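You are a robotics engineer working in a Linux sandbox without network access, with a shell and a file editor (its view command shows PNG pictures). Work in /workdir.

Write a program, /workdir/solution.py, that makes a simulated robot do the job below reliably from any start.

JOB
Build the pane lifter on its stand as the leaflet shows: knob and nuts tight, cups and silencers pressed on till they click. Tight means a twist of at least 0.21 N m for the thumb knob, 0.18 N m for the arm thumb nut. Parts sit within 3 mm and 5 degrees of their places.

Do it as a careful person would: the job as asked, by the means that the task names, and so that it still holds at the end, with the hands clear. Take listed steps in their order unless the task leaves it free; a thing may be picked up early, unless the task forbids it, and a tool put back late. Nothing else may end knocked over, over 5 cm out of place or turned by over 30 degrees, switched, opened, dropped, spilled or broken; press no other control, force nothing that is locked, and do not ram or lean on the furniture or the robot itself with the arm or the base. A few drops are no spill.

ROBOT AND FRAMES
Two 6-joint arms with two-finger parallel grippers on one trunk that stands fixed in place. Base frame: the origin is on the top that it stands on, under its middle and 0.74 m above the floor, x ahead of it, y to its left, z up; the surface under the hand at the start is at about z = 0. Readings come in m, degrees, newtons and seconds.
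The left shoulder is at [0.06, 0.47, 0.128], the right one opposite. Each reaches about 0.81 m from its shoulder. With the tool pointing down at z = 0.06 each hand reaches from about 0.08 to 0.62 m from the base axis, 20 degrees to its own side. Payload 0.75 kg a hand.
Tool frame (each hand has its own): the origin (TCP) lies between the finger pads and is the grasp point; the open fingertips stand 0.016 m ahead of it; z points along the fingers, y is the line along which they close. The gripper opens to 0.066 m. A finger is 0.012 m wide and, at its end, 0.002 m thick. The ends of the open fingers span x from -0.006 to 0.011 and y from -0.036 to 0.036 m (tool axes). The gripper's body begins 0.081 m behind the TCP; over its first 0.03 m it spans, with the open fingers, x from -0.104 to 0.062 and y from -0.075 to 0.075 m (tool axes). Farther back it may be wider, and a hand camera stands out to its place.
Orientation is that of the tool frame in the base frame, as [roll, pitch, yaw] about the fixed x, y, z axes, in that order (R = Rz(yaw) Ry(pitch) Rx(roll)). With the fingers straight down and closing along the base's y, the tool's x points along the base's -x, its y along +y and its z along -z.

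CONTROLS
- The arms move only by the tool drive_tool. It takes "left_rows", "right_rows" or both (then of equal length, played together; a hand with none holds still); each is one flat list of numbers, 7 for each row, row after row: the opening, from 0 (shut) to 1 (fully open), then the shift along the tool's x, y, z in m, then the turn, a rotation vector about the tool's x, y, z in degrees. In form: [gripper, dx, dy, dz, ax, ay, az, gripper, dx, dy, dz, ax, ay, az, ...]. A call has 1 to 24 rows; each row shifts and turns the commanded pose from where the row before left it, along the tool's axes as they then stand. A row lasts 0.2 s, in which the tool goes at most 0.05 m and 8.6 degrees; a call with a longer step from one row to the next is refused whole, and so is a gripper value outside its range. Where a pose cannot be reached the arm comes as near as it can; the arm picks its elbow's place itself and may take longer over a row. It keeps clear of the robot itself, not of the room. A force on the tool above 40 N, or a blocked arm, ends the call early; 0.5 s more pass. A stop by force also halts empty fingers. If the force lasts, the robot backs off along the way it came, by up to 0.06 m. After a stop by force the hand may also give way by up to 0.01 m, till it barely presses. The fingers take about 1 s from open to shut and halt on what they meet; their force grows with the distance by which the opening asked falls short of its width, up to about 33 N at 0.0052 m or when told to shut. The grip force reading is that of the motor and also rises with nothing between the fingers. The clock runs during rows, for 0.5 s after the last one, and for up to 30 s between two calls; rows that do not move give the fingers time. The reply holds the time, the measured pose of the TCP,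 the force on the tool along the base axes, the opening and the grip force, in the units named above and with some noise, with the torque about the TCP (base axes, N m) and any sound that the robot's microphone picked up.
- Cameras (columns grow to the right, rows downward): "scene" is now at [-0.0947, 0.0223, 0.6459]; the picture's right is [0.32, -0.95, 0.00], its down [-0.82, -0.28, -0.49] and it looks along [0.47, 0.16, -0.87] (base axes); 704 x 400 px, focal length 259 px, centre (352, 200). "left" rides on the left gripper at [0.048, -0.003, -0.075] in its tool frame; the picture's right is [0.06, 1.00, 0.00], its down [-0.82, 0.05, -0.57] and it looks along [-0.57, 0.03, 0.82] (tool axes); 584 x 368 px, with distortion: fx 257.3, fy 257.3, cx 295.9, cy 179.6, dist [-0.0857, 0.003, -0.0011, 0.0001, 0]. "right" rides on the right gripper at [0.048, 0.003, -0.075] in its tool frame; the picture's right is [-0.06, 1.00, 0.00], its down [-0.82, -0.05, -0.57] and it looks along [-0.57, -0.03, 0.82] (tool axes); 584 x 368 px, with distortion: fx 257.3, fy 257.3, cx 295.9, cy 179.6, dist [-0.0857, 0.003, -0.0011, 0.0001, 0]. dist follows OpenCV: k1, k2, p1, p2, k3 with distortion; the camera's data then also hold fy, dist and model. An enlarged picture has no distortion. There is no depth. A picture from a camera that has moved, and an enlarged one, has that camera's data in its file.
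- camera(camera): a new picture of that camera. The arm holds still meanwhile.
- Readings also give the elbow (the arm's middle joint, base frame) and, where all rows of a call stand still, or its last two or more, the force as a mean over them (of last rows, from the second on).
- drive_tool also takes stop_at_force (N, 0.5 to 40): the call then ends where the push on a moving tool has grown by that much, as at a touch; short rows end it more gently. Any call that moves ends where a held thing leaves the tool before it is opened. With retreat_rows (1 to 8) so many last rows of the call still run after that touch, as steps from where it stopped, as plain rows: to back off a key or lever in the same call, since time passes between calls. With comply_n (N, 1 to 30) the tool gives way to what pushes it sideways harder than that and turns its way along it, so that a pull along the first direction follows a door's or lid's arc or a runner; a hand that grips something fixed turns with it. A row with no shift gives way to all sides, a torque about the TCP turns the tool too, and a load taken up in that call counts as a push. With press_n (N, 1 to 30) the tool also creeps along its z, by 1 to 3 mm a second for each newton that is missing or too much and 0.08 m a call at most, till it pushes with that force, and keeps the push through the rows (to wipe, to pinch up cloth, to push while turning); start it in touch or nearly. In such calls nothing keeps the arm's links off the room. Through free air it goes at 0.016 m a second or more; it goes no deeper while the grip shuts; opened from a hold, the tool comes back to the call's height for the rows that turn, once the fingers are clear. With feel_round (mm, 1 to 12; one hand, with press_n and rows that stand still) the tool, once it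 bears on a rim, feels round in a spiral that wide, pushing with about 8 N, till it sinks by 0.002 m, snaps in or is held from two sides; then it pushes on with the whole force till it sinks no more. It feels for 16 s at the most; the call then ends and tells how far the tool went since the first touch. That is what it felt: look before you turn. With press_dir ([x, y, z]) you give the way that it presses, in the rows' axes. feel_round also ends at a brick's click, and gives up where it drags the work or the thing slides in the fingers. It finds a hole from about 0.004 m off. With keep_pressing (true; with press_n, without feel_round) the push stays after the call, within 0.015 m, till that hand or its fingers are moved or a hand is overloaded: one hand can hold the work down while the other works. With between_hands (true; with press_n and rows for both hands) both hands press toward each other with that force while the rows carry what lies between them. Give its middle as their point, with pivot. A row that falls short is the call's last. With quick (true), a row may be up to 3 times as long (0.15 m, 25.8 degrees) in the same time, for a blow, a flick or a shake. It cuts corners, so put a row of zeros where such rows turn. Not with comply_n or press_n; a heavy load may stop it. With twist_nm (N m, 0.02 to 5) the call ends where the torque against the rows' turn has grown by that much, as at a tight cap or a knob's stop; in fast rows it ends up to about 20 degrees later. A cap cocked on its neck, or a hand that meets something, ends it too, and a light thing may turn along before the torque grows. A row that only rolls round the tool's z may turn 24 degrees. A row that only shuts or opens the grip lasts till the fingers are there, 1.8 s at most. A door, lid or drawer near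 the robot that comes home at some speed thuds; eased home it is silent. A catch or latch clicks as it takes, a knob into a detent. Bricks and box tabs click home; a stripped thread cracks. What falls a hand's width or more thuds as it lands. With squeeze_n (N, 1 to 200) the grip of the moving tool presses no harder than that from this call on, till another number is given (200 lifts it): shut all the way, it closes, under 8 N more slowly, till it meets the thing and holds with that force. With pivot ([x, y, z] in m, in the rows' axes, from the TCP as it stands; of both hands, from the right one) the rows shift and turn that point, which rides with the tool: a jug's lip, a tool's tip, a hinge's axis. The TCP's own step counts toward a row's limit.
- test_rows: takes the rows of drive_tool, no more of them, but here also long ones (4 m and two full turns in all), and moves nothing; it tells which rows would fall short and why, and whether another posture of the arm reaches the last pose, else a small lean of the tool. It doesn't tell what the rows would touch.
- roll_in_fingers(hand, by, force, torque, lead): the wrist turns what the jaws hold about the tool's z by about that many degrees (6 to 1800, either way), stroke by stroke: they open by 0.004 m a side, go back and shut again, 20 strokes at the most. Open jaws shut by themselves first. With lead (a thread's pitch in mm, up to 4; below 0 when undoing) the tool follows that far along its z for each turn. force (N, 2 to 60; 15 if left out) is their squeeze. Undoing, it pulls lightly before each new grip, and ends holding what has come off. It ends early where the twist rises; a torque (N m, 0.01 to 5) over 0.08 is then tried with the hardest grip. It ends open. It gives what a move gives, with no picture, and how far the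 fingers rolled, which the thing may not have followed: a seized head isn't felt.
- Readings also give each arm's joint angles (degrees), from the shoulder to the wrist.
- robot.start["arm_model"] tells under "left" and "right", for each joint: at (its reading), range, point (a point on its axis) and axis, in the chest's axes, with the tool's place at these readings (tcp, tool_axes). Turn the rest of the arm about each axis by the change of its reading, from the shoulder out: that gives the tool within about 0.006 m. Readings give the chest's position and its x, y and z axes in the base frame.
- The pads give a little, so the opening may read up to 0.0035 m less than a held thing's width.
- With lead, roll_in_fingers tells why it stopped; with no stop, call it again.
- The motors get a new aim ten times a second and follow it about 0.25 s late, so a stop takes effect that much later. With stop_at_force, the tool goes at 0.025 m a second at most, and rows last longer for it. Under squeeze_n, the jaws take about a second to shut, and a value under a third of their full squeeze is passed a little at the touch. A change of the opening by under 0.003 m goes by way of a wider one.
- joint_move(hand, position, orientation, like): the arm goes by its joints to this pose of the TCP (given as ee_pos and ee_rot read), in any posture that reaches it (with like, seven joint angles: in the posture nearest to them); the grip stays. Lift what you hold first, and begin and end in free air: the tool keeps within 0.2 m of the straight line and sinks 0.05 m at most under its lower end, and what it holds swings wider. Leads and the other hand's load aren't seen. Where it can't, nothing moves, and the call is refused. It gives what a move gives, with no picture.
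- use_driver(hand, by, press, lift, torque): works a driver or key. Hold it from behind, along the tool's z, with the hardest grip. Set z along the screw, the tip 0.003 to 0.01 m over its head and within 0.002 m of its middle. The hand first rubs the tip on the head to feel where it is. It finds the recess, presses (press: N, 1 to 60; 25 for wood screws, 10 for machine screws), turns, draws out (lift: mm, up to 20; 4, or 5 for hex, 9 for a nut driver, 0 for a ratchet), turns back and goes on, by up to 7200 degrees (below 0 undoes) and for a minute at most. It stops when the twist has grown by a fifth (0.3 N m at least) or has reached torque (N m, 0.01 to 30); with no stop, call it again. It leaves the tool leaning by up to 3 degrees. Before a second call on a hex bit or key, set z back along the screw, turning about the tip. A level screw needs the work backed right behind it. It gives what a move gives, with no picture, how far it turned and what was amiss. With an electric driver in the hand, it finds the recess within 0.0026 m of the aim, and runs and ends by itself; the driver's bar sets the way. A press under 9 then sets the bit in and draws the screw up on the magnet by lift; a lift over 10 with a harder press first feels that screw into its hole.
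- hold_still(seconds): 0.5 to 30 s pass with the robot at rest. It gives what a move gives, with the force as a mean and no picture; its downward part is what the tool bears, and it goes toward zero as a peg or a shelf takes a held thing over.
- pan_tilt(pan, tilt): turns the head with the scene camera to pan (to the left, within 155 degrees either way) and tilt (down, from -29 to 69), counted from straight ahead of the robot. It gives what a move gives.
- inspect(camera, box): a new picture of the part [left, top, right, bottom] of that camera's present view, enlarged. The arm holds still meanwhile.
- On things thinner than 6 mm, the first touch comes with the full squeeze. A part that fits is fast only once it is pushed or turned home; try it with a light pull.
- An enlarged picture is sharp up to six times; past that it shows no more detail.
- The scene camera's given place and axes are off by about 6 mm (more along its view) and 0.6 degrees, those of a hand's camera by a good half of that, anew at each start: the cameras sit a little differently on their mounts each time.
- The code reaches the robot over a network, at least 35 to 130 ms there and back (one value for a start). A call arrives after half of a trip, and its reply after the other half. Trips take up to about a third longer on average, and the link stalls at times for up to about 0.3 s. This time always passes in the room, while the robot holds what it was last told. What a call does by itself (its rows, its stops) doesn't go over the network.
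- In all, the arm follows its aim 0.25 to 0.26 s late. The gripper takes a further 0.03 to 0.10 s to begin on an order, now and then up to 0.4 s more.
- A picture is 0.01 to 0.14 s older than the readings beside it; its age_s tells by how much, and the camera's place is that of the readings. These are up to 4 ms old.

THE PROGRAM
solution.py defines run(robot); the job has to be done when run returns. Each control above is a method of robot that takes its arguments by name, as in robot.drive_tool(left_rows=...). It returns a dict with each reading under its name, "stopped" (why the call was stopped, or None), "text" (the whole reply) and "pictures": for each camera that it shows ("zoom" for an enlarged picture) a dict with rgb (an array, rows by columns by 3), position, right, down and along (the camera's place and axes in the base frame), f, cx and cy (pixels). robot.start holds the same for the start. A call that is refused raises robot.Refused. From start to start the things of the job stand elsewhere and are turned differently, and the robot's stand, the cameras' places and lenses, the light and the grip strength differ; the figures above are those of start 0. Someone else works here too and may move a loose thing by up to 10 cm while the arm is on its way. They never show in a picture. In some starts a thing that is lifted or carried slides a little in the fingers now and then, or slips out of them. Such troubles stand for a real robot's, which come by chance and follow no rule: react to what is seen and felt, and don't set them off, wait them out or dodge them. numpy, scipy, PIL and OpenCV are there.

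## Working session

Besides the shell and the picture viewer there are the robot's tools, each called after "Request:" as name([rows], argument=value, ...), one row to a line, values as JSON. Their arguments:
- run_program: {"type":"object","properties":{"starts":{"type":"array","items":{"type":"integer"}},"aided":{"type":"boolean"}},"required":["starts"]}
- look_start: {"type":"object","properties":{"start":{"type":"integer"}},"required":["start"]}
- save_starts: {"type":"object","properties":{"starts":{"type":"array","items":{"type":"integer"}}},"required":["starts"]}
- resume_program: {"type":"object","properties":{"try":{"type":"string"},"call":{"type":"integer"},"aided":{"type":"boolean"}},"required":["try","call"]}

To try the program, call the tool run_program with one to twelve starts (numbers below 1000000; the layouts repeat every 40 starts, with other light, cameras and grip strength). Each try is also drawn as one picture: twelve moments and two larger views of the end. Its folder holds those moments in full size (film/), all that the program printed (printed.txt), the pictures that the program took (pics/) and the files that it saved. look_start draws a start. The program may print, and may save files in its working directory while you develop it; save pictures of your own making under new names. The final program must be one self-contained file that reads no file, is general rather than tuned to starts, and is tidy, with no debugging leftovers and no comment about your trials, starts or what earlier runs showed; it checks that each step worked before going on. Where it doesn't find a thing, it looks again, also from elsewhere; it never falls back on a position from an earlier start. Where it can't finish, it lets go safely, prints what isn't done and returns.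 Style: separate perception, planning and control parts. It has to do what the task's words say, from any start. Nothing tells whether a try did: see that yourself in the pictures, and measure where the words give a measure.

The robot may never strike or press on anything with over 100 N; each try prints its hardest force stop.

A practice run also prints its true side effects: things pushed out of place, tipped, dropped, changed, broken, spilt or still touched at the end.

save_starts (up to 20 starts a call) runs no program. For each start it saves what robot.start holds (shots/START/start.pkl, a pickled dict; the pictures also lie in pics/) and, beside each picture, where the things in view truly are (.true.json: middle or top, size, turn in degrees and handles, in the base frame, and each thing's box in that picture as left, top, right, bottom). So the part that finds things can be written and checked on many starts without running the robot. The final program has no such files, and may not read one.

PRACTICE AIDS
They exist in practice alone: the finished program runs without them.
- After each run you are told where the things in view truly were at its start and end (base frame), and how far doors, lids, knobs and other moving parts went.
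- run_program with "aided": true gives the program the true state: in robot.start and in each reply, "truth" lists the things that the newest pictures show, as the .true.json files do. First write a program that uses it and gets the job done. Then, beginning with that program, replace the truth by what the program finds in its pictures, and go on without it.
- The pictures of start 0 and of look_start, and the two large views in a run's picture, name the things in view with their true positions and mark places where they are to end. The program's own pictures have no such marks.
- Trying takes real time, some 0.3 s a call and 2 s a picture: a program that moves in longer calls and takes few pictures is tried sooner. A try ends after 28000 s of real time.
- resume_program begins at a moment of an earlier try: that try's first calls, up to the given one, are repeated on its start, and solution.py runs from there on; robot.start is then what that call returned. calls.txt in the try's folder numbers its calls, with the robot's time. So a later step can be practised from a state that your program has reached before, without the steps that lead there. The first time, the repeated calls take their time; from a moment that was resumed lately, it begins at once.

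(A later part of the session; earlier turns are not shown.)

View /workdir/pics/s0.png

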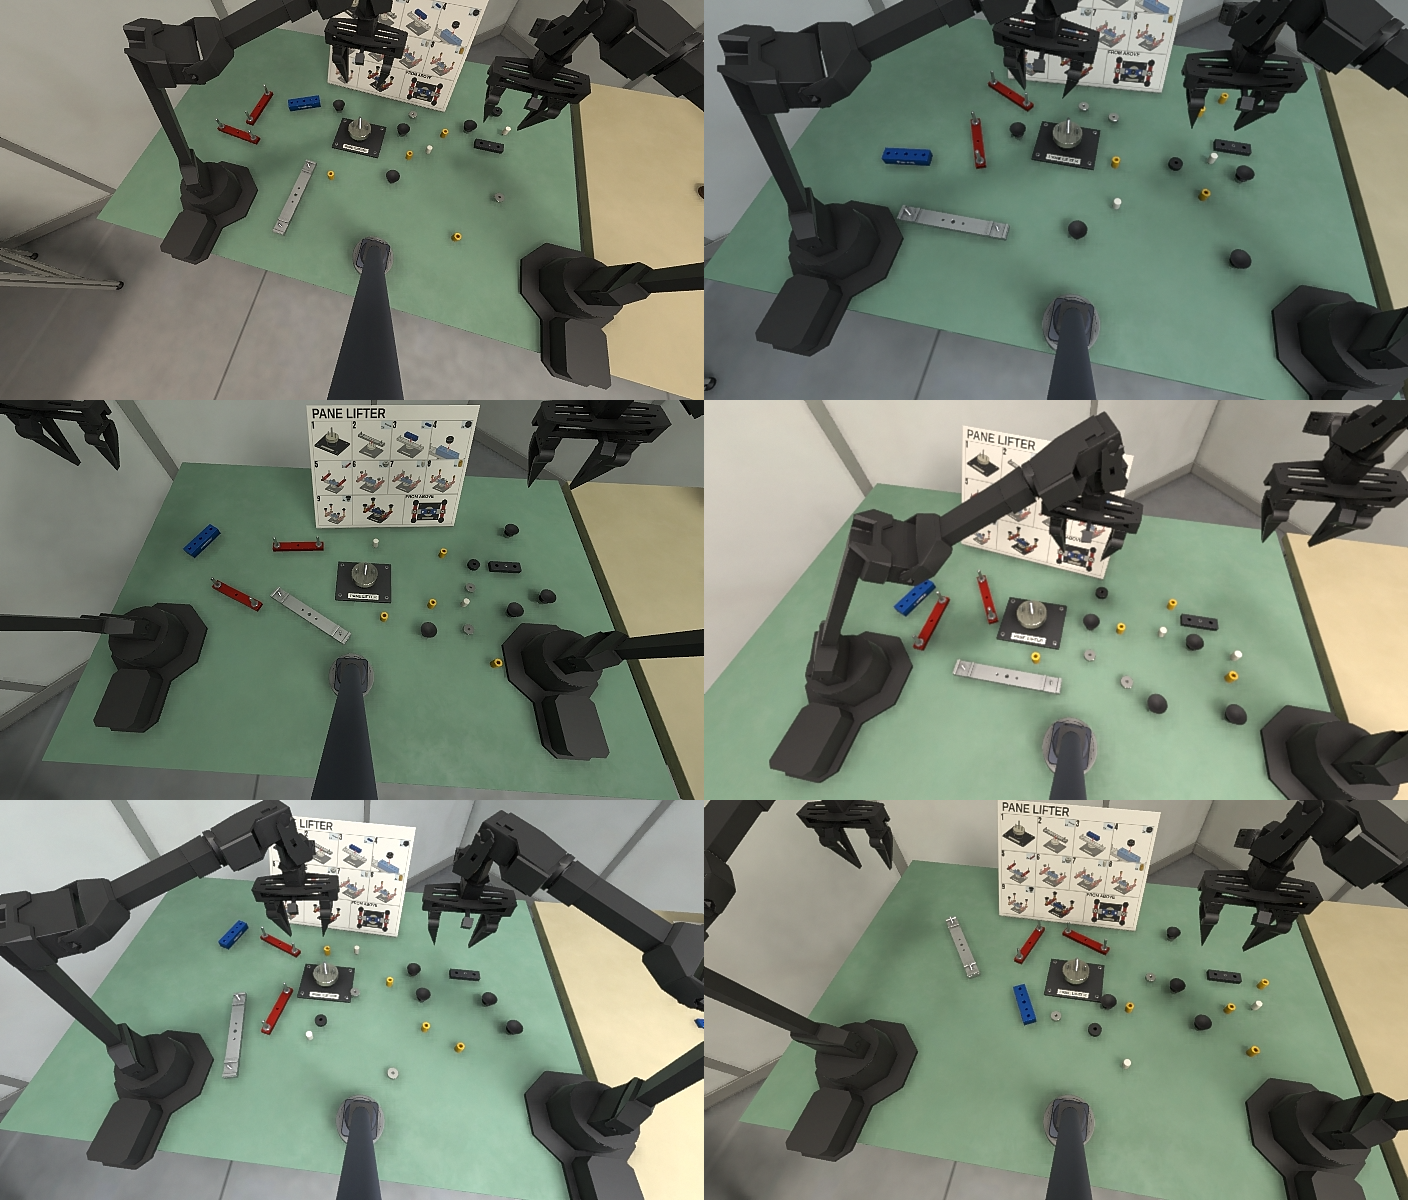

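```bash
cd /workdir; python3 -c "
import json,collections
for s in range(20):
    d=json.load(open(f'shots/{s}/pics/000_scene.true.json'))
    for t in d['things']:
        if t['tilt'] or t['foot_top_z'][0]!=0: print(s,t)
import numpy as np
P=collections.defaultdict(list)
for s in range(20):
    d=json.load(open(f'shots/{s}/pics/000_scene.true.json'))
    for t in d['things']: P[t['name']].append(t['centre'][:2])
for k,v in P.items():
    v=np.array(v); 
    dl=np.hypot(v[:,0]-.06,v[:,1]-.47); dr=np.hypot(v[:,0]-.06,v[:,1]+.47)
    print(k,len(v),v.min(0),v.max(0),'dl',dl.min().round(3),dl.max().round(3),'dr',dr.min().round(3),dr.max().round(3))
"
```

```text
6 {'name': 'arm thumb nut', 'centre': [0.329, 0.046, 0.009], 'size': [0.026, 0.025, 0.016], 'yaw': 65.0, 'tilt': 7, 'foot_top_z': [-0.001, 0.019], 'box': [350, 188, 360, 198]}
8 {'name': 'exhaust silencer', 'centre': [0.426, -0.29, 0.008], 'size': [0.016, 0.016, 0.031], 'yaw': -89.0, 'tilt': 90, 'foot_top_z': [-0.001, 0.017], 'box': [493, 119, 499, 131]}
main beam 20 [ 0.052 -0.007] [0.425 0.384] dl 0.178 0.483 dr 0.47 0.913
vacuum ejector 20 [0.131 0.139] [0.595 0.522] dl 0.187 0.594 dr 0.649 1.041
cross arm 40 [0.152 0.017] [0.656 0.548] dl 0.185 0.631 dr 0.563 1.105
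buffer sleeve 80 [ 0.053 -0.51 ] [0.637 0.215] dl 0.314 1.092 dr 0.129 0.741
thumb knob 20 [ 0.155 -0.558] [0.568 0.162] dl 0.385 1.034 dr 0.142 0.75
arm thumb nut 40 [ 0.1   -0.353] [0.601 0.17 ] dl 0.445 0.981 dr 0.199 0.781
exhaust silencer 40 [ 0.09  -0.489] [0.614 0.145] dl 0.347 0.982 dr 0.18 0.674
bellows suction cup 60 [ 0.116 -0.469] [0.634 0.253] dl 0.298 0.996 dr 0.144 0.796
```

View /workdir/pics/s1.png

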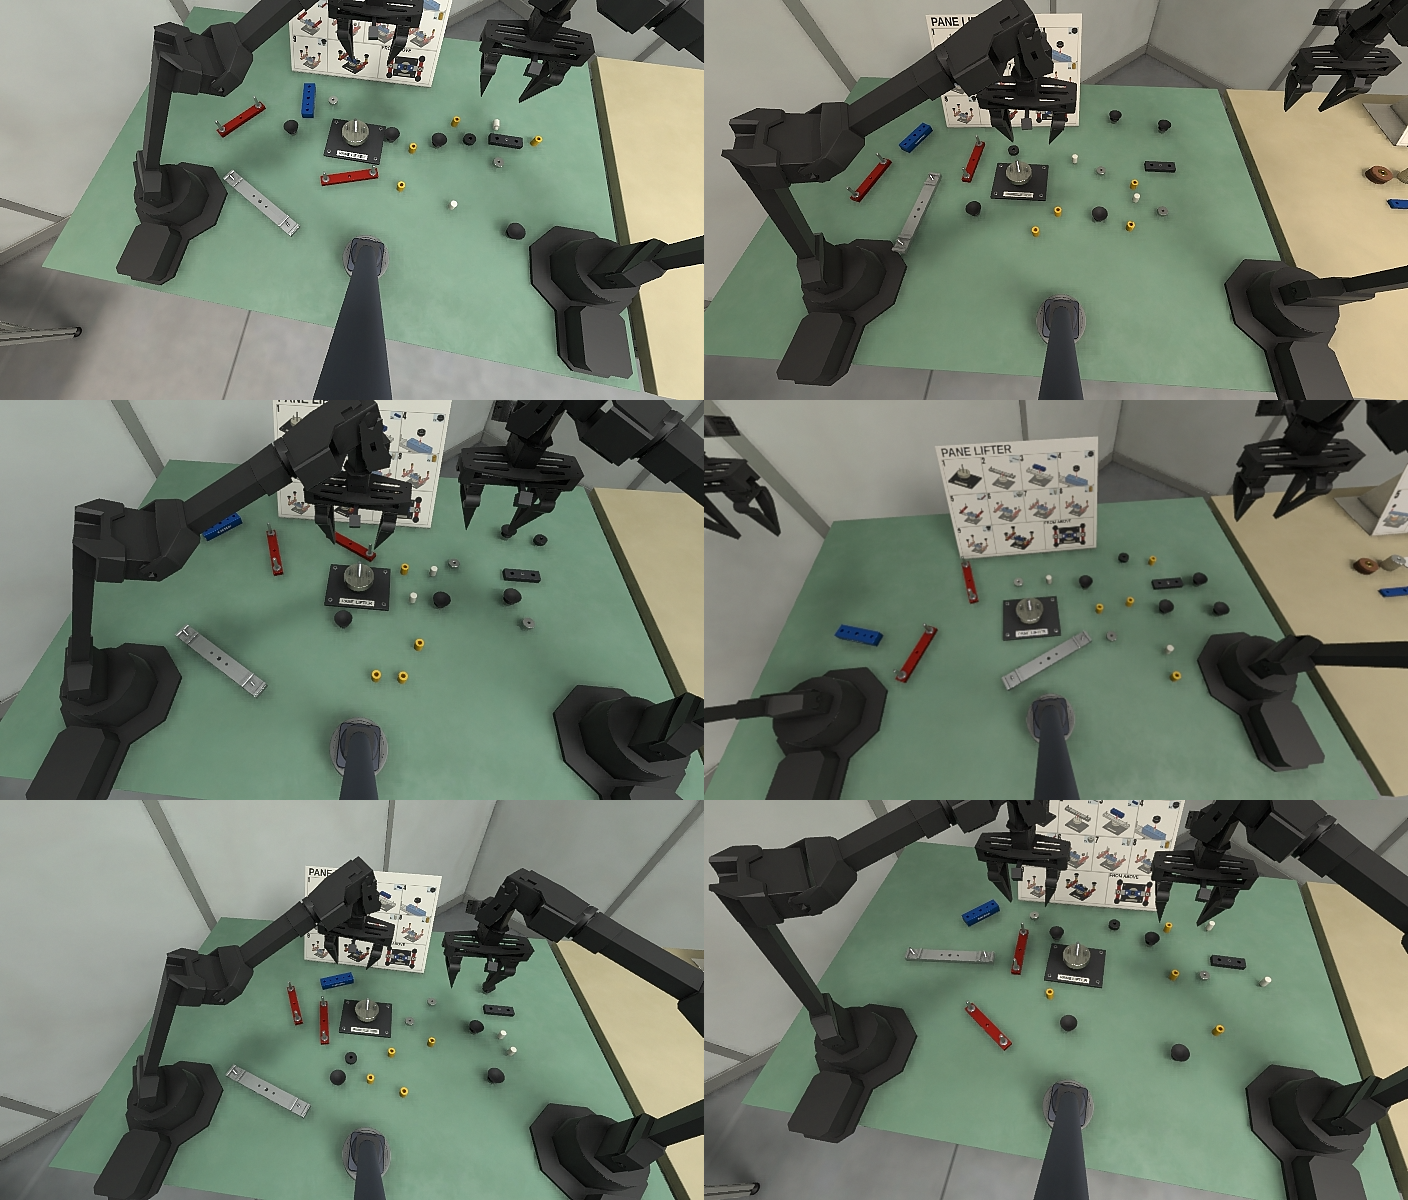

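View /workdir/pics/s2.png

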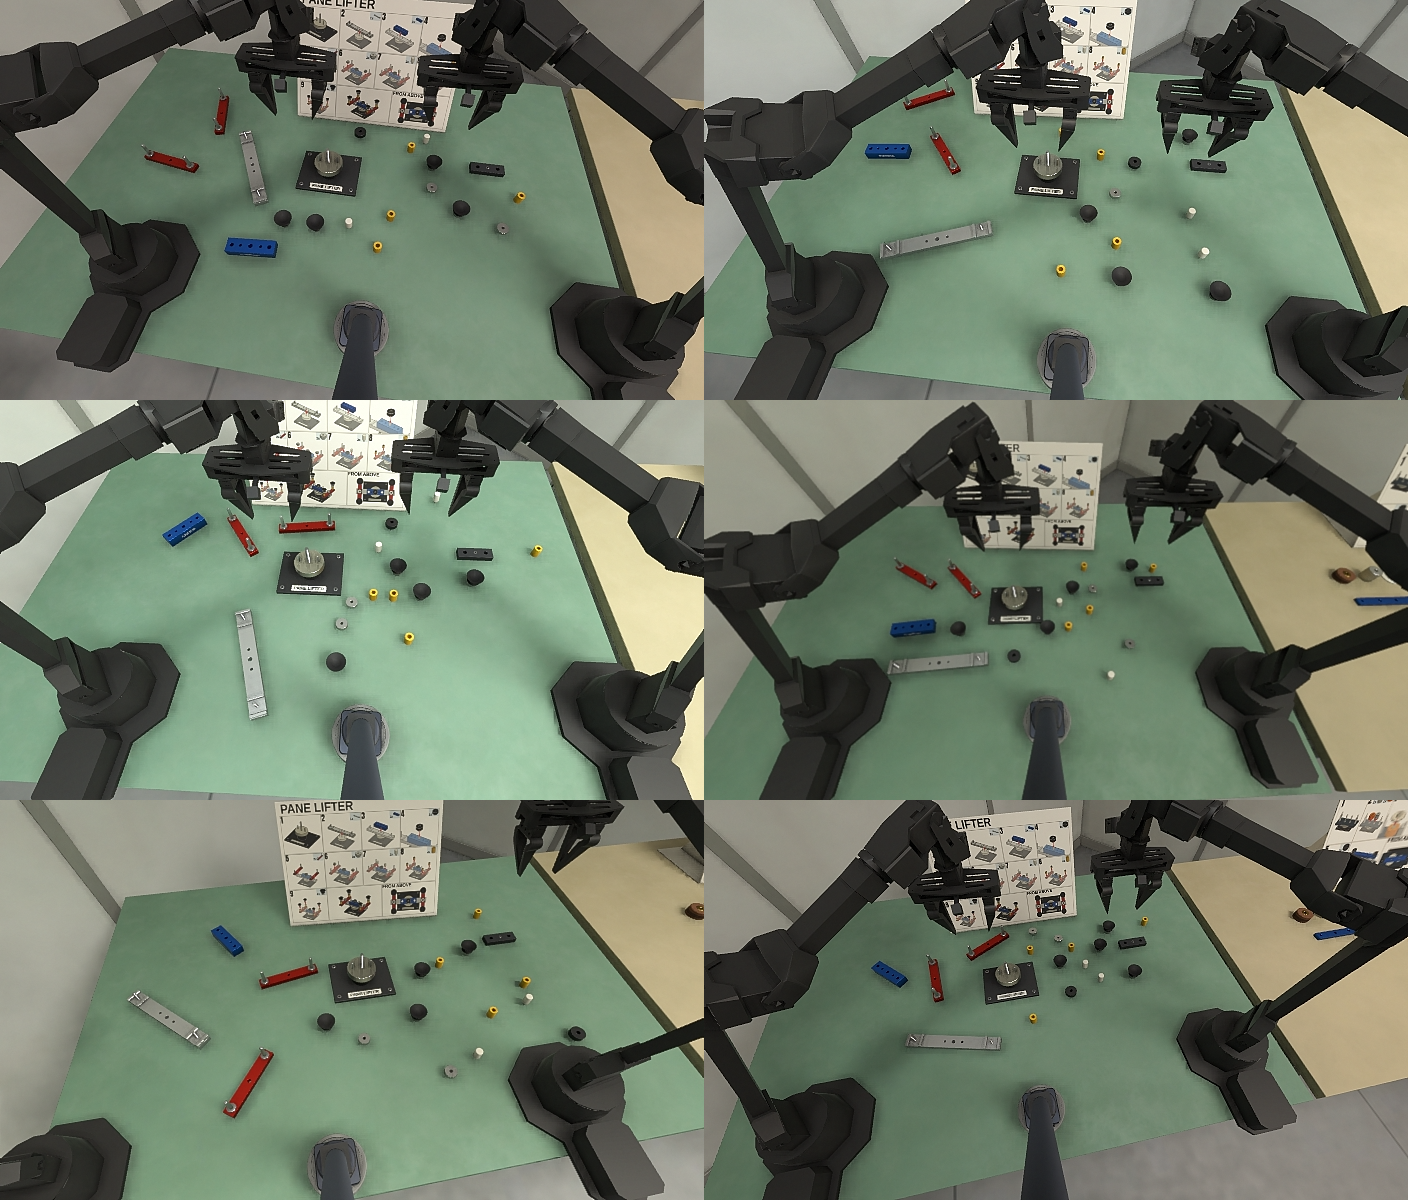

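```bash
mkdir -p /workdir/dev; cd /workdir; cat > solution.py <<'EOF'
import numpy as np, os, time, pickle
from scipy.spatial.transform import Rotation as Rot
def pose(r,h): return np.array(r[h+'_ee_pos']), Rot.from_euler('xyz',r[h+'_ee_rot'],degrees=True).as_matrix()
def run(robot):
    print(os.getcwd(), os.listdir('.'))
    r=robot.start
    def show(tag,r):
        print(tag, r['time'], r['right_ee_pos'], r['right_ee_rot'], r['right_ft_force'], r['right_joint angles'], list(r['pictures']), round(time.time()-t0,2))
    t0=time.time()
    show('start',r)
    for i in range(3):
        r=robot.drive_tool(right_rows=[1,0,0,0,0,0,0]); show('zero',r)
    print(r['text'])
    r=robot.drive_tool(right_rows=[1,0,0,0.025,0,0,0]*4); show('down .1',r)
    for i in range(2):
        r=robot.drive_tool(right_rows=[1,0,0,0,0,0,0]); show('zero',r)
    r=robot.drive_tool(right_rows=[1,0.02,0.04,0.0,0,0,0]*6); show('side',r)
    for i in range(2):
        r=robot.drive_tool(right_rows=[1,0,0,0,0,0,0]); show('zero',r)
    for ax in range(3):
        for sg in (1,-1):
            for i in range(6):
                row=[1,0,0,0,0,0,0]; row[1+ax]=sg*0.001
                r=robot.drive_tool(right_rows=row); show(f'ax{ax} {sg}',r)
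    r=robot.hold_still(seconds=2); show('hold',r)
    r=robot.camera(camera='right'); show('cam',r)
    print(r.keys())
    r=robot.inspect(camera='right',box=[200,100,400,226]); show('insp',r)
    print({k:v for k,v in r['pictures']['zoom'].items() if k!='rgb'})
    r=robot.test_rows(right_rows=[1,0,0,0.1,0,0,0]); print(r)
    r=robot.joint_move(hand='right',position=[0.25,-0.05,0.15],orientation=[180,0,180]); show('jm',r); print(r['text'])
    r=robot.drive_tool(right_rows=[1,0,0,0,0,0,0]); show('zero',r)
    r=robot.camera(camera='right'); show('cam',r)
    r=robot.drive_tool(right_rows=[0,0,0,0,0,0,0]); show('shut',r)
    r=robot.camera(camera='right'); show('cam',r)
    r=robot.inspect(camera='right',box=[200,100,400,226]); show('insp',r)
EOF
```

```text
(no output)
```

Request:
run_program(starts=[1])

```text
start 1: the program crashed; ended at 42 s after 47 calls; force stops 0; side effects: none; picture: runs/005_start1/film.png
truly, at the start (base frame, m): main beam middle [0.052, 0.273, 0.018], turned -113.0 degrees; vacuum ejector middle [0.431, 0.462, 0.011], turned 52.0 degrees; cross arm middle [0.225, 0.225, 0.025], turned 98.0 degrees; buffer sleeve middle [0.279, -0.322, 0.012], turned 124.0 degrees; buffer sleeve middle [0.118, -0.034, 0.012], turned 125.0 degrees; cross arm middle [0.353, 0.363, 0.025], turned -94.0 degrees; buffer sleeve middle [0.204, -0.439, 0.012], turned 6.0 degrees; buffer sleeve middle [0.382, -0.407, 0.012], turned -171.0 degrees; thumb knob middle [0.202, -0.09, 0.01], turned 177.0 degrees; arm thumb nut middle [0.515, -0.304, 0.008], turned -133.0 degrees; exhaust silencer middle [0.318, -0.071, 0.016], turned 79.0 degrees; bellows suction cup middle [0.144, 0.045, 0.016], turned 131.0 degrees; bellows suction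 cup middle [0.382, 0.04, 0.016], turned 131.0 degrees; arm thumb nut middle [0.1, -0.107, 0.008], turned -178.0 degrees; exhaust silencer middle [0.214, -0.204, 0.016], turned 110.0 degrees; bellows suction cup middle [0.413, -0.099, 0.016], turned -44.0 degrees
truly, at the end (base frame, m): main beam middle [0.052, 0.273, 0.018], turned -113.0 degrees; vacuum ejector middle [0.431, 0.462, 0.011], turned 52.0 degrees; cross arm middle [0.225, 0.225, 0.025], turned 98.0 degrees; buffer sleeve middle [0.279, -0.322, 0.012], turned 124.0 degrees; buffer sleeve middle [0.118, -0.034, 0.012], turned 125.0 degrees; cross arm middle [0.353, 0.363, 0.025], turned -94.0 degrees; buffer sleeve middle [0.204, -0.439, 0.012], turned 6.0 degrees; buffer sleeve middle [0.382, -0.407, 0.012], turned -171.0 degrees; thumb knob middle [0.202, -0.09, 0.01], turned 177.0 degrees; arm thumb nut middle [0.515, -0.304, 0.008], turned -133.0 degrees; exhaust silencer middle [0.318, -0.071, 0.016], turned 79.0 degrees; bellows suction cup middle [0.144, 0.045, 0.016], turned 131.0 degrees; bellows suction cup middle [0.382, 0.04, 0.016], turned 131.0 degrees; arm thumb nut middle [0.1, -0.107, 0.008], turned -178.0 degrees; exhaust silencer middle [0.214, -0.204, 0.016], turned 110.0 degrees; bellows suction cup middle [0.413, -0.099, 0.016], turned -44.0 degrees
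9.0, -0.4, -179.9] [4.7, 8.0, 3.0] [59.2, 13.2, 0.0, 87.5, -0.1, 80.4, 59.1] [] 21.93
ax1 -1 29.3 [0.2734, -0.1136, 0.1489] [-178.7, -0.6, -179.9] [3.9, 8.5, 2.2] [59.2, 13.2, 0.0, 88.0, -0.1, 80.3, 59.0] [] 23.04
ax2 1 30.2 [0.2734, -0.1137, 0.1488] [-178.7, -0.6, -179.9] [5.9, 9.5, 2.2] [59.2, 13.1, 0.0, 88.0, -0.1, 80.3, 59.0] [] 23.64
ax2 1 31.0 [0.2737, -0.1136, 0.1488] [-178.8, -0.6, -179.9] [3.2, 5.5, 1.4] [59.1, 13.1, 0.0, 88.1, -0.1, 80.2, 59.0] [] 24.2
ax2 1 31.8 [0.2734, -0.1137, 0.1469] [-178.8, -0.5, -179.9] [3.9, 8.1, 2.4] [59.1, 13.1, 0.0, 88.4, -0.1, 79.8, 59.0] [] 24.79
ax2 1 32.7 [0.2735, -0.1136, 0.1468] [-178.8, -0.5, -179.9] [1.4, 3.5, 1.7] [59.1, 13.1, 0.0, 88.4, -0.1, 79.7, 59.0] [] 25.39
ax2 1 33.5 [0.2738, -0.1132, 0.1465] [-179.0, -0.4, -179.9] [4.2, 6.2, 3.9] [59.1, 13.1, 0.0, 88.5, -0.1, 79.5, 59.0] [] 25.97
ax2 1 34.4 [0.2737, -0.1134, 0.1458] [-179.0, -0.5, -179.9] [4.3, 6.5, 3.8] [59.1, 13.1, 0.0, 88.6, -0.1, 79.4, 59.0] [] 26.58
ax2 -1 35.2 [0.2737, -0.1135, 0.1456] [-179.0, -0.5, -179.9] [4.2, 6.8, 2.6] [59.1, 13.1, 0.0, 88.7, -0.1, 79.4, 59.0] [] 27.55
ax2 -1 36.0 [0.2737, -0.1136, 0.1455] [-179.0, -0.5, -179.9] [3.5, 6.4, 2.4] [59.1, 13.1, 0.0, 88.7, -0.1, 79.3, 59.0] [] 28.14
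ax2 -1 36.9 [0.2736, -0.1137, 0.1455] [-178.9, -0.5, -179.9] [0.9, 3.2, -0.8] [59.1, 13.1, 0.0, 88.7, -0.1, 79.3, 59.0] [] 28.7
ax2 -1 37.7 [0.2737, -0.114, 0.1458] [-178.8, -0.5, -179.9] [1.3, 1.2, -1.5] [59.1, 13.1, 0.0, 88.7, -0.1, 79.5, 59.0] [] 29.27
ax2 -1 38.6 [0.2736, -0.1142, 0.1459] [-178.8, -0.6, -179.9] [0.8, 2.3, -2.8] [59.1, 13.1, 0.0, 88.7, -0.1, 79.5, 59.0] [] 29.83
ax2 -1 39.4 [0.2731, -0.1147, 0.1458] [-178.6, -0.7, -179.9] [0.2, -1.2, -3.4] [59.1, 13.1, 0.0, 88.7, -0.1, 79.7, 59.0] [] 30.4
hold 42.0 [0.2732, -0.1147, 0.1465] [-178.7, -0.6, -179.9] [-1.0, -1.6, -4.0] [59.1, 13.0, 0.0, 88.6, -0.1, 79.8, 59.0] [] 31.78
Traceback (most recent call last):
  File "solution.py", line 26, in run
    r=robot.camera(camera='right'); show('cam',r)
                                    ~~~~^^^^^^^^^
  File "solution.py", line 8, in show
    print(tag, r['time'], r['right_ee_pos'], r['right_ee_rot'], r['right_ft_force'], r['right_joint angles'], list(r['pictures']), round(time.time()-t0,2))
               ~^^^^^^^^
KeyError: 'time'
```

```bash
cd /workdir; head -70 runs/005_start1/printed.txt
```

```text
/workdir/runs/005_start1 ['.link', 'solution.py', 'printed.txt', 'pics']
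start 0.0 [0.3949, -0.353, 0.2525] [-179.6, -0.8, -179.9] [0.8, 0.1, -1.1] [19.3, -0.2, 0.0, 85.6, -0.1, 95.5, 19.2] ['scene', 'right', 'left'] 0.0
zero 0.8 [0.3951, -0.3535, 0.2525] [-179.5, -0.7, -179.9] [1.1, -0.3, -0.8] [19.3, -0.2, 0.0, 85.6, -0.2, 95.5, 19.2] [] 0.69
zero 1.6 [0.3951, -0.3535, 0.2525] [-179.5, -0.7, -179.9] [0.0, -0.5, -1.0] [19.3, -0.2, 0.0, 85.6, -0.2, 95.5, 19.2] [] 1.44
zero 2.5 [0.395, -0.3535, 0.2525] [-179.5, -0.7, -179.9] [1.2, 0.4, -0.5] [19.3, -0.2, 0.0, 85.6, -0.2, 95.5, 19.2] [] 2.26
time: 2.5
left_ee_pos: [0.3957, 0.4712, 0.2476]
left_ee_rot: [179.9, -0.7, -179.9]
left_ft_force: [3.3, 0.2, 1.7]
left_mean force: [2.75, 0.52, 2.42]
left_ft_torque: [-0.1, 0.12, -0.01]
left_gripper_width: 0.0661
left_grasp_force: 0.0
left_joint angles: [-0.2, -4.0, 0.0, 90.9, -0.1, 93.8, -0.1]
left_elbow: [0.0983, 0.4698, 0.4324]
right_ee_pos: [0.395, -0.3535, 0.2525]
right_ee_rot: [-179.5, -0.7, -179.9]
right_ft_force: [1.2, 0.4, -0.5]
right_mean force: [0.35, 0.02, -0.47]
right_ft_torque: [0.16, -0.1, 0.05]
right_gripper_width: 0.0659
right_grasp_force: 0.0
right_joint angles: [19.3, -0.2, 0.0, 85.6, -0.2, 95.5, 19.2]
right_elbow: [0.1169, -0.4522, 0.4262]
right joints allow a turn about the tool's z of: [150.0, -190.0]
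chest position: [-0.0001, 0.0001, 0.128]
chest axes: [[1.0, 0.0, 0.0], [0.0, 1.0, 0.0], [0.0, 0.0, 1.0]]
head pan, tilt: [7.5, 67.0]
down .1 3.9 [0.3949, -0.3539, 0.1597] [-179.6, -0.2, -180.0] [1.2, 0.0, 3.8] [19.3, 0.8, 0.0, 102.3, -0.2, 77.3, 19.3] [] 3.39
zero 4.8 [0.3945, -0.3539, 0.1581] [-179.6, -0.3, -180.0] [2.1, 0.4, 4.1] [19.3, 0.8, 0.0, 102.6, -0.2, 77.1, 19.3] [] 4.0
zero 5.6 [0.3944, -0.354, 0.1579] [-179.6, -0.3, -180.0] [0.5, -0.1, 3.5] [19.3, 0.8, 0.0, 102.6, -0.3, 77.1, 19.3] [] 4.58
side 7.5 [0.2726, -0.1152, 0.1517] [-178.9, -0.3, -179.6] [-5.1, -9.1, -2.9] [59.2, 12.4, 0.0, 88.5, -0.3, 80.2, 58.8] [] 6.32
zero 8.3 [0.2729, -0.1144, 0.1523] [-179.0, -0.3, -179.7] [-5.1, -9.2, -4.1] [59.2, 12.6, 0.0, 88.2, -0.2, 80.2, 58.8] [] 7.05
zero 9.1 [0.273, -0.1143, 0.1524] [-179.1, -0.3, -179.7] [-6.0, -9.7, -2.6] [59.2, 12.6, 0.0, 88.2, -0.2, 80.3, 58.8] [] 7.62
ax0 1 10.0 [0.2731, -0.1143, 0.1524] [-179.1, -0.3, -179.7] [0.0, -0.9, -0.3] [59.2, 12.6, 0.0, 88.2, -0.2, 80.3, 58.8] [] 8.19
ax0 1 10.8 [0.2731, -0.1143, 0.1524] [-179.1, -0.3, -179.7] [-0.2, -0.3, -0.7] [59.2, 12.6, 0.0, 88.2, -0.2, 80.3, 58.8] [] 8.76
ax0 1 11.7 [0.2729, -0.1142, 0.1524] [-179.1, -0.3, -179.9] [1.5, 3.5, 2.3] [59.2, 12.6, 0.0, 88.2, -0.2, 80.3, 59.0] [] 9.75
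ax0 1 12.5 [0.2725, -0.114, 0.1523] [-179.1, -0.3, -179.9] [1.6, 2.3, 1.0] [59.2, 12.6, 0.0, 88.2, -0.2, 80.3, 59.1] [] 10.31
ax0 1 13.3 [0.2713, -0.1142, 0.151] [-178.9, -0.4, -179.9] [3.6, 7.8, 2.3] [59.4, 12.6, 0.0, 88.4, -0.2, 80.2, 59.2] [] 10.89
ax0 1 14.2 [0.27, -0.1137, 0.1509] [-178.9, -0.5, -179.9] [4.2, 6.7, 2.3] [59.6, 12.6, 0.0, 88.5, -0.2, 80.2, 59.4] [] 11.45
ax0 -1 15.0 [0.2699, -0.1136, 0.1509] [-178.9, -0.4, -179.9] [3.5, 7.0, 4.2] [59.6, 12.5, 0.0, 88.5, -0.2, 80.2, 59.4] [] 12.01
ax0 -1 15.9 [0.2699, -0.1137, 0.1508] [-178.9, -0.4, -179.9] [1.2, 4.8, 2.3] [59.6, 12.5, 0.0, 88.5, -0.1, 80.2, 59.4] [] 12.56
ax0 -1 16.7 [0.27, -0.1138, 0.1508] [-178.9, -0.5, -179.9] [0.2, 1.3, -0.1] [59.5, 12.5, 0.0, 88.5, -0.1, 80.2, 59.4] [] 13.09
ax0 -1 17.5 [0.2709, -0.1145, 0.151] [-178.9, -0.5, -179.9] [-0.8, -1.2, 0.3] [59.4, 12.5, 0.0, 88.5, -0.1, 80.2, 59.3] [] 14.02
ax0 -1 18.4 [0.2718, -0.115, 0.1508] [-178.9, -0.5, -179.9] [-0.5, -2.2, -0.1] [59.3, 12.5, 0.0, 88.5, -0.1, 80.2, 59.1] [] 14.56
ax0 -1 19.2 [0.2719, -0.115, 0.1508] [-178.9, -0.4, -179.9] [-2.0, -1.7, 0.7] [59.3, 12.5, 0.0, 88.5, -0.1, 80.2, 59.1] [] 15.12
ax1 1 20.1 [0.272, -0.1148, 0.151] [-178.9, -0.4, -179.9] [-5.5, -8.3, -2.9] [59.2, 12.6, 0.0, 88.4, -0.1, 80.2, 59.1] [] 15.71
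ax1 1 20.9 [0.2723, -0.1143, 0.1515] [-179.0, -0.4, -179.9] [-6.2, -9.7, -3.5] [59.2, 12.6, 0.0, 88.3, -0.1, 80.2, 59.1] [] 16.26
ax1 1 21.8 [0.2724, -0.1141, 0.1512] [-179.0, -0.4, -179.9] [-5.9, -9.1, -2.5] [59.2, 12.6, 0.0, 88.3, -0.1, 80.2, 59.1] [] 16.83
ax1 1 22.6 [0.2735, -0.1121, 0.1518] [-179.1, -0.3, -179.9] [-5.4, -10.7, -4.0] [59.2, 12.9, 0.0, 87.8, -0.1, 80.2, 59.1] [] 17.4
ax1 1 23.4 [0.2739, -0.1114, 0.1512] [-179.1, -0.3, -179.9] [-5.8, -10.0, -3.8] [59.2, 13.1, 0.0, 87.6, -0.1, 80.3, 59.1] [] 18.35
ax1 1 24.3 [0.2741, -0.1109, 0.1519] [-179.1, -0.3, -179.9] [-4.7, -10.6, -3.8] [59.3, 13.2, 0.0, 87.4, -0.1, 80.4, 59.1] [] 18.95
ax1 -1 25.1 [0.2742, -0.1108, 0.152] [-179.1, -0.3, -179.9] [-3.9, -6.1, -2.1] [59.3, 13.2, 0.0, 87.4, -0.1, 80.4, 59.1] [] 19.52
ax1 -1 25.9 [0.2742, -0.1107, 0.152] [-179.1, -0.3, -179.9] [-2.3, -3.0, -0.7] [59.3, 13.2, 0.0, 87.3, -0.1, 80.4, 59.1] [] 20.12
ax1 -1 26.8 [0.2742, -0.1107, 0.152] [-179.1, -0.3, -179.9] [-0.8, -0.7, 0.4] [59.3, 13.2, 0.0, 87.3, -0.1, 80.4, 59.1] [] 20.71
ax1 -1 27.6 [0.2739, -0.1111, 0.1515] [-179.1, -0.4, -179.9] [5.0, 7.6, 2.5] [59.3, 13.2, 0.0, 87.4, -0.1, 80.4, 59.1] [] 21.32
ax1 -1 28.5 [0.274, -0.1117, 0.151] [-179.0, -0.4, -179.9] [4.7, 8.0, 3.0] [59.2, 13.2, 0.0, 87.5, -0.1, 80.4, 59.1] [] 21.93
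ax1 -1 29.3 [0.2734, -0.1136, 0.1489] [-178.7, -0.6, -179.9] [3.9, 8.5, 2.2] [59.2, 13.2, 0.0, 88.0, -0.1, 80.3, 59.0] [] 23.04
ax2 1 30.2 [0.2734, -0.1137, 0.1488] [-178.7, -0.6, -179.9] [5.9, 9.5, 2.2] [59.2, 13.1, 0.0, 88.0, -0.1, 80.3, 59.0] [] 23.64
ax2 1 31.0 [0.2737, -0.1136, 0.1488] [-178.8, -0.6, -179.9] [3.2, 5.5, 1.4] [59.1, 13.1, 0.0, 88.1, -0.1, 80.2, 59.0] [] 24.2
ax2 1 31.8 [0.2734, -0.1137, 0.1469] [-178.8, -0.5, -179.9] [3.9, 8.1, 2.4] [59.1, 13.1, 0.0, 88.4, -0.1, 79.8, 59.0] [] 24.79
ax2 1 32.7 [0.2735, -0.1136, 0.1468] [-178.8, -0.5, -179.9] [1.4, 3.5, 1.7] [59.1, 13.1, 0.0, 88.4, -0.1, 79.7, 59.0] [] 25.39
ax2 1 33.5 [0.2738, -0.1132, 0.1465] [-179.0, -0.4, -179.9] [4.2, 6.2, 3.9] [59.1, 13.1, 0.0, 88.5, -0.1, 79.5, 59.0] [] 25.97
ax2 1 34.4 [0.2737, -0.1134, 0.1458] [-179.0, -0.5, -179.9] [4.3, 6.5, 3.8] [59.1, 13.1, 0.0, 88.6, -0.1, 79.4, 59.0] [] 26.58
ax2 -1 35.2 [0.2737, -0.1135, 0.1456] [-179.0, -0.5, -179.9] [4.2, 6.8, 2.6] [59.1, 13.1, 0.0, 88.7, -0.1, 79.4, 59.0] [] 27.55
ax2 -1 36.0 [0.2737, -0.1136, 0.1455] [-179.0, -0.5, -179.9] [3.5, 6.4, 2.4] [59.1, 13.1, 0.0, 88.7, -0.1, 79.3, 59.0] [] 28.14
ax2 -1 36.9 [0.2736, -0.1137, 0.1455] [-178.9, -0.5, -179.9] [0.9, 3.2, -0.8] [59.1, 13.1, 0.0, 88.7, -0.1, 79.3, 59.0] [] 28.7
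ax2 -1 37.7 [0.2737, -0.114, 0.1458] [-178.8, -0.5, -179.9] [1.3, 1.2, -1.5] [59.1, 13.1, 0.0, 88.7, -0.1, 79.5, 59.0] [] 29.27
ax2 -1 38.6 [0.2736, -0.1142, 0.1459] [-178.8, -0.6, -179.9] [0.8, 2.3, -2.8] [59.1, 13.1, 0.0, 88.7, -0.1, 79.5, 59.0] [] 29.83
ax2 -1 39.4 [0.2731, -0.1147, 0.1458] [-178.6, -0.7, -179.9] [0.2, -1.2, -3.4] [59.1, 13.1, 0.0, 88.7, -0.1, 79.7, 59.0] [] 30.4
```

```bash
cd /workdir; cat > dev/t1.py <<'EOF'
import json,pickle,numpy as np
for s in [0,1,2,3]:
    st=pickle.load(open(f'shots/{s}/start.pkl','rb'))
    for c in ['scene','right']:
        p=st['pictures'][c]
        d=json.load(open(f'shots/{s}/pics/000_{c}.true.json'))
        out=[]
        for t in d['things']:
            if 'box' not in t or t['size'][0]>0.05 or t['size'][1]>0.05: continue
            X=np.array(t['centre'])-p['position']
            x,y=X@p['right']/(X@p['along']),X@p['down']/(X@p['along'])
            if 'dist' in p:
                r2=x*x+y*y; k=1+p['dist'][0]*r2+p['dist'][1]*r2*r2; x*=k;y*=k
            u,v=p['cx']+p['f']*x,p['cy']+p['f']*y
            b=t['box']
            out.append((round((b[0]+b[2])/2-u,1),round((b[1]+b[3])/2-v,1)))
        print(s,c,p['f'],p['cx'],p['cy'],p.get('dist'),[(float(a),float(b)) for a,b in out])
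EOF
python3 dev/t1.py
python3 -c "
import pickle,numpy as np
from scipy.spatial.transform import Rotation as Rot
np.set_printoptions(precision=4,suppress=True)
for s in range(8):
    st=pickle.load(open(f'/workdir/shots/{s}/start.pkl','rb'))
    print(s,st['pictures']['scene']['position'],st['head pan, tilt'],st['pictures']['scene']['f'],st['pictures']['scene']['rgb'].shape, st['arm_model']['left']['point'][0],st['arm_model']['right']['point'][0], st['chest position'])
    for h in ['left','right']:
        p=st['pictures'][h]; R=Rot.from_euler('xyz',st[h+'_ee_rot'],degrees=True).as_matrix()
        print('  ',h,R.T@(p['position']-st[h+'_ee_pos']),R.T@p['along'],R.T@p['right'],p['f'],p['cx'],p['cy'],p['rgb'].shape)
"
```

```text
0 scene 259.0 352.0 200.0 None [(-1.0, 1.1), (-0.1, 2.2), (-0.7, 2.0), (-0.6, 2.0), (-0.1, 2.4), (-0.5, 1.5), (-0.0, 1.8), (1.1, 0.9), (1.2, 0.8), (-0.2, 1.8), (0.2, 1.5), (1.4, 1.4)]
0 right 257.3 295.9 179.6 [-0.0857  0.003  -0.0011  0.0001  0.    ] [(-6.4, -3.5), (4.7, 5.4), (1.8, 14.7), (2.2, 6.9), (-1.6, 11.2), (2.0, 14.9), (3.6, 9.4), (5.1, 4.7), (8.5, 15.8)]
1 scene 286.9 352.0 200.0 None [(0.1, -7.5), (-0.0, -6.6), (0.2, -8.5), (0.6, -8.3), (-0.3, -7.4), (0.2, -8.8), (-0.2, -7.4), (-0.9, -8.3), (-1.3, -7.9), (-0.1, -7.1), (0.6, -8.0), (0.7, -9.0)]
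1 right 257.3 295.9 179.6 [-0.0857  0.003  -0.0011  0.0001  0.    ] [(-17.1, 6.8), (-9.3, 1.6), (-23.5, -10.5), (-18.7, -17.2), (-15.6, -8.1)]
2 scene 240.1 352.0 200.0 None [(1.5, -1.0), (1.6, 0.1), (2.6, -1.1), (1.6, -1.8), (3.0, -3.0), (3.4, -2.0), (3.3, -3.5), (0.7, -1.1), (2.6, -2.0), (1.1, -1.9), (1.7, -2.0), (2.1, -2.5)]
2 right 257.3 295.9 179.6 [-0.0857  0.003  -0.0011  0.0001  0.    ] [(-11.1, 2.1), (-5.2, 3.3), (-0.8, 7.1), (-9.3, 13.9), (-2.2, 8.4), (-4.7, -3.9), (-11.2, 0.9), (-7.4, 4.1), (-3.8, 1.6)]
3 scene 331.1 352.0 200.0 None [(-2.0, 4.3), (-2.7, 4.3), (-1.3, 5.4), (-2.9, 4.9), (-2.1, 3.4), (-1.6, 3.2), (-2.3, 3.0), (-2.3, 1.6), (-0.8, 2.9), (-2.0, 2.7), (-2.0, 3.9), (-1.8, 1.4)]
3 right 257.3 295.9 179.6 [-0.0857  0.003  -0.0011  0.0001  0.    ] [(2.8, 6.6), (8.6, -11.6), (-8.1, -8.5), (-11.0, -10.8), (3.0, -3.6), (-6.5, 5.6), (16.6, 8.6), (-4.4, 25.2), (-2.1, -13.3), (-0.5, -9.7)]
0 [-0.0947  0.0223  0.6459] [18.9, 60.5] 259.0 (400, 704, 3) [0.06, 0.47, -0.048] [0.06, -0.47, -0.048] [0.0002, -0.0001, 0.1279]
   left [ 0.0477 -0.002  -0.0746] [-0.5731  0.0349  0.8187] [0.061  0.9982 0.0001] 257.3 295.9 179.6 (368, 584, 3)
   right [ 0.0488  0.0027 -0.0741] [-0.5729 -0.0349  0.8188] [-0.0601  0.9982  0.0005] 257.3 295.9 179.6 (368, 584, 3)
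1 [-0.1     0.0079  0.6385] [7.5, 67.0] 286.9 (400, 704, 3) [0.06, 0.47, -0.048] [0.06, -0.47, -0.048] [-0.0001, 0.0001, 0.128]
   left [ 0.0477 -0.0038 -0.0746] [-0.5734  0.0331  0.8186] [0.0605 0.9982 0.002 ] 257.3 295.9 179.6 (368, 584, 3)
   right [ 0.0474  0.0039 -0.0742] [-0.574  -0.0362  0.8181] [-0.0602  0.9982  0.002 ] 257.3 295.9 179.6 (368, 584, 3)
2 [-0.1028  0.0166  0.6378] [16.2, 67.7] 240.1 (400, 704, 3) [0.06, 0.47, -0.048] [0.06, -0.47, -0.048] [-0.0, -0.0, 0.1278]
   left [ 0.0486 -0.002  -0.0747] [-0.5741  0.0329  0.8181] [0.0589 0.9983 0.0011] 257.3 295.9 179.6 (368, 584, 3)
   right [ 0.0477  0.0019 -0.0739] [-0.5735 -0.0355  0.8184] [-0.0618  0.998   0.    ] 257.3 295.9 179.6 (368, 584, 3)
3 [-0.0938  0.0129  0.6445] [11.1, 61.7] 331.1 (400, 704, 3) [0.06, 0.47, -0.048] [0.06, -0.47, -0.048] [-0.0002, -0.0, 0.1282]
   left [ 0.0476 -0.0041 -0.0745] [-0.5736  0.0344  0.8184] [0.0612 0.9982 0.001 ] 257.3 295.9 179.6 (368, 584, 3)
   right [ 0.0478  0.0042 -0.074 ] [-0.5738 -0.035   0.8183] [-0.0602  0.9982  0.0006] 257.3 295.9 179.6 (368, 584, 3)
4 [-0.0961  0.0031  0.6413] [2.8, 64.4] 268.6 (400, 704, 3) [0.06, 0.47, -0.048] [0.06, -0.47, -0.048] [0.0, -0.0, 0.1281]
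   left [ 0.0479 -0.0018 -0.0745] [-0.5736  0.0336  0.8184] [0.0589 0.9983 0.0003] 257.3 295.9 179.6 (368, 584, 3)
   right [ 0.0488  0.0017 -0.0741] [-0.5731 -0.0344  0.8188] [-0.0608  0.9981 -0.0005] 257.3 295.9 179.6 (368, 584, 3)
5 [-0.0868  0.0135  0.6517] [10.5, 55.9] 302.6 (400, 704, 3) [0.06, 0.47, -0.048] [0.06, -0.47, -0.048] [-0.0, 0.0, 0.128]
   left [ 0.0471 -0.002  -0.0747] [-0.5734  0.0344  0.8186] [0.0605 0.9982 0.0005] 257.3 295.9 179.6 (368, 584, 3)
   right [ 0.0493  0.0024 -0.0739] [-0.5739 -0.0332  0.8183] [-0.0587  0.9982 -0.0007] 257.3 295.9 179.6 (368, 584, 3)
6 [-0.0885  0.0076  0.6488] [6.1, 58.1] 275.4 (400, 704, 3) [0.06, 0.47, -0.048] [0.06, -0.47, -0.048] [-0.0001, 0.0001, 0.1283]
   left [ 0.0475 -0.0017 -0.0747] [-0.5756  0.0337  0.817 ] [0.0599 0.9982 0.001 ] 257.3 295.9 179.6 (368, 584, 3)
   right [ 0.0489  0.0021 -0.074 ] [-0.5754 -0.0342  0.8173] [-0.0598  0.9983 -0.0002] 257.3 295.9 179.6 (368, 584, 3)
7 [-0.09    0.0116  0.6478] [9.4, 58.9] 291.2 (400, 704, 3) [0.06, 0.47, -0.048] [0.06, -0.47, -0.048] [0.0001, 0.0, 0.1281]
   left [ 0.0471 -0.002  -0.0743] [-0.5742  0.0333  0.818 ] [0.0588 0.9983 0.0006] 257.3 295.9 179.6 (368, 584, 3)
   right [ 0.0485  0.0027 -0.073 ] [-0.5749 -0.0357  0.8175] [-0.06    0.9982  0.0014] 257.3 295.9 179.6 (368, 584, 3)
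```

```bash
cd /workdir; cat > dev/lib0.py <<'EOF'
import numpy as np, time, pickle
from scipy.spatial.transform import Rotation as Rot
def T_of(p,R):
    T=np.eye(4); T[:3,:3]=R; T[:3,3]=p; return T
def read_pose(r,h):
    return T_of(r[h+'_ee_pos'],Rot.from_euler('xyz',r[h+'_ee_rot'],degrees=True).as_matrix())
def down(p,yaw,tx=0,ty=0):
    R=Rot.from_euler('z',yaw,degrees=True).as_matrix()@np.diag([-1.,1,-1])@Rot.from_euler('xy',[tx,ty],degrees=True).as_matrix()
    return T_of(p,R)
class Hand:
    def __init__(s,robot,h):
        s.robot=robot; s.h=h; s.cmd=read_pose(robot.start,h); s.g=1.0; s.r=robot.start
    def rows(s,T,step=0.045,ang=8.3,n=None):
        d=T[:3,3]-s.cmd[:3,3]; w=Rot.from_matrix(s.cmd[:3,:3].T@T[:3,:3]).as_rotvec()
        n=n or max(1,int(np.ceil(max(np.linalg.norm(d)/step,np.degrees(np.linalg.norm(w))/ang))))
        R=s.cmd[:3,:3]; out=[]
        for i in range(n):
            out.append([s.g,*(R.T@d/n),*np.degrees(w/n)]); R=R@Rot.from_rotvec(w/n).as_matrix()
        s.cmd=T.copy(); return out
    def play(s,rows,**k):
        for i in range(0,len(rows),24):
            s.r=s.robot.drive_tool(**{s.h+'_rows':[float(x) for r in rows[i:i+24] for x in r]},**k)
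            if s.r['stopped']: print('STOP',s.r['stopped']); break
        return s.r
    def go(s,T,still=1,**k):
        return s.play(s.rows(T)+[[s.g,0,0,0,0,0,0]]*still,**k)
def slim(r):
    return {k:v for k,v in r.items() if k not in('text',)}
EOF
cat > solution.py <<'EOF'
import sys; sys.path.insert(0,'/workdir/dev')
from lib0 import *
def run(robot):
    t0=time.time()
    log=[]
    L,R=Hand(robot,'left'),Hand(robot,'right')
    rng=np.random.default_rng(1)
    L.go(down([0.3,0.5,0.3],0)); R.go(down([0.3,-0.5,0.3],0))
    for H,sg in((R,-1),(L,1)):
        for (x,y,z,yaw) in [(0.25,.3,.2,0),(0.2,.2,.2,30),(0.2,.1,.15,0),(0.2,.0,.15,0),(0.25,0,.15,45),(0.25,0,.15,90),(0.25,0.05,.15,-45),(0.3,.1,.15,-90),(0.33,.3,.15,-90),(0.3,.35,.15,0),(0.3,.35,.15,90),(0.15,.2,.15,45),(0.15,.2,.1,0),(0.2,.2,.3,0),(0.3,0.5,0.3,0)]:
            r=H.go(down([x,sg*y,z],-sg*yaw),still=2)
            c=robot.camera(camera=H.h)
            log.append(dict(h=H.h,cmd=H.cmd.copy(),r=slim(r),pic=c['pictures'][H.h],truth=c.get('truth')))
            print(H.h,r['time'],round(time.time()-t0,1),np.round(np.array(r[H.h+'_ee_pos'])-H.cmd[:3,3],4),r[H.h+'_joint angles'])
    print(c.keys(), c['text'])
    pickle.dump((slim(robot.start),log),open('log.pkl','wb'))
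EOF
```

```text
(no output)
```

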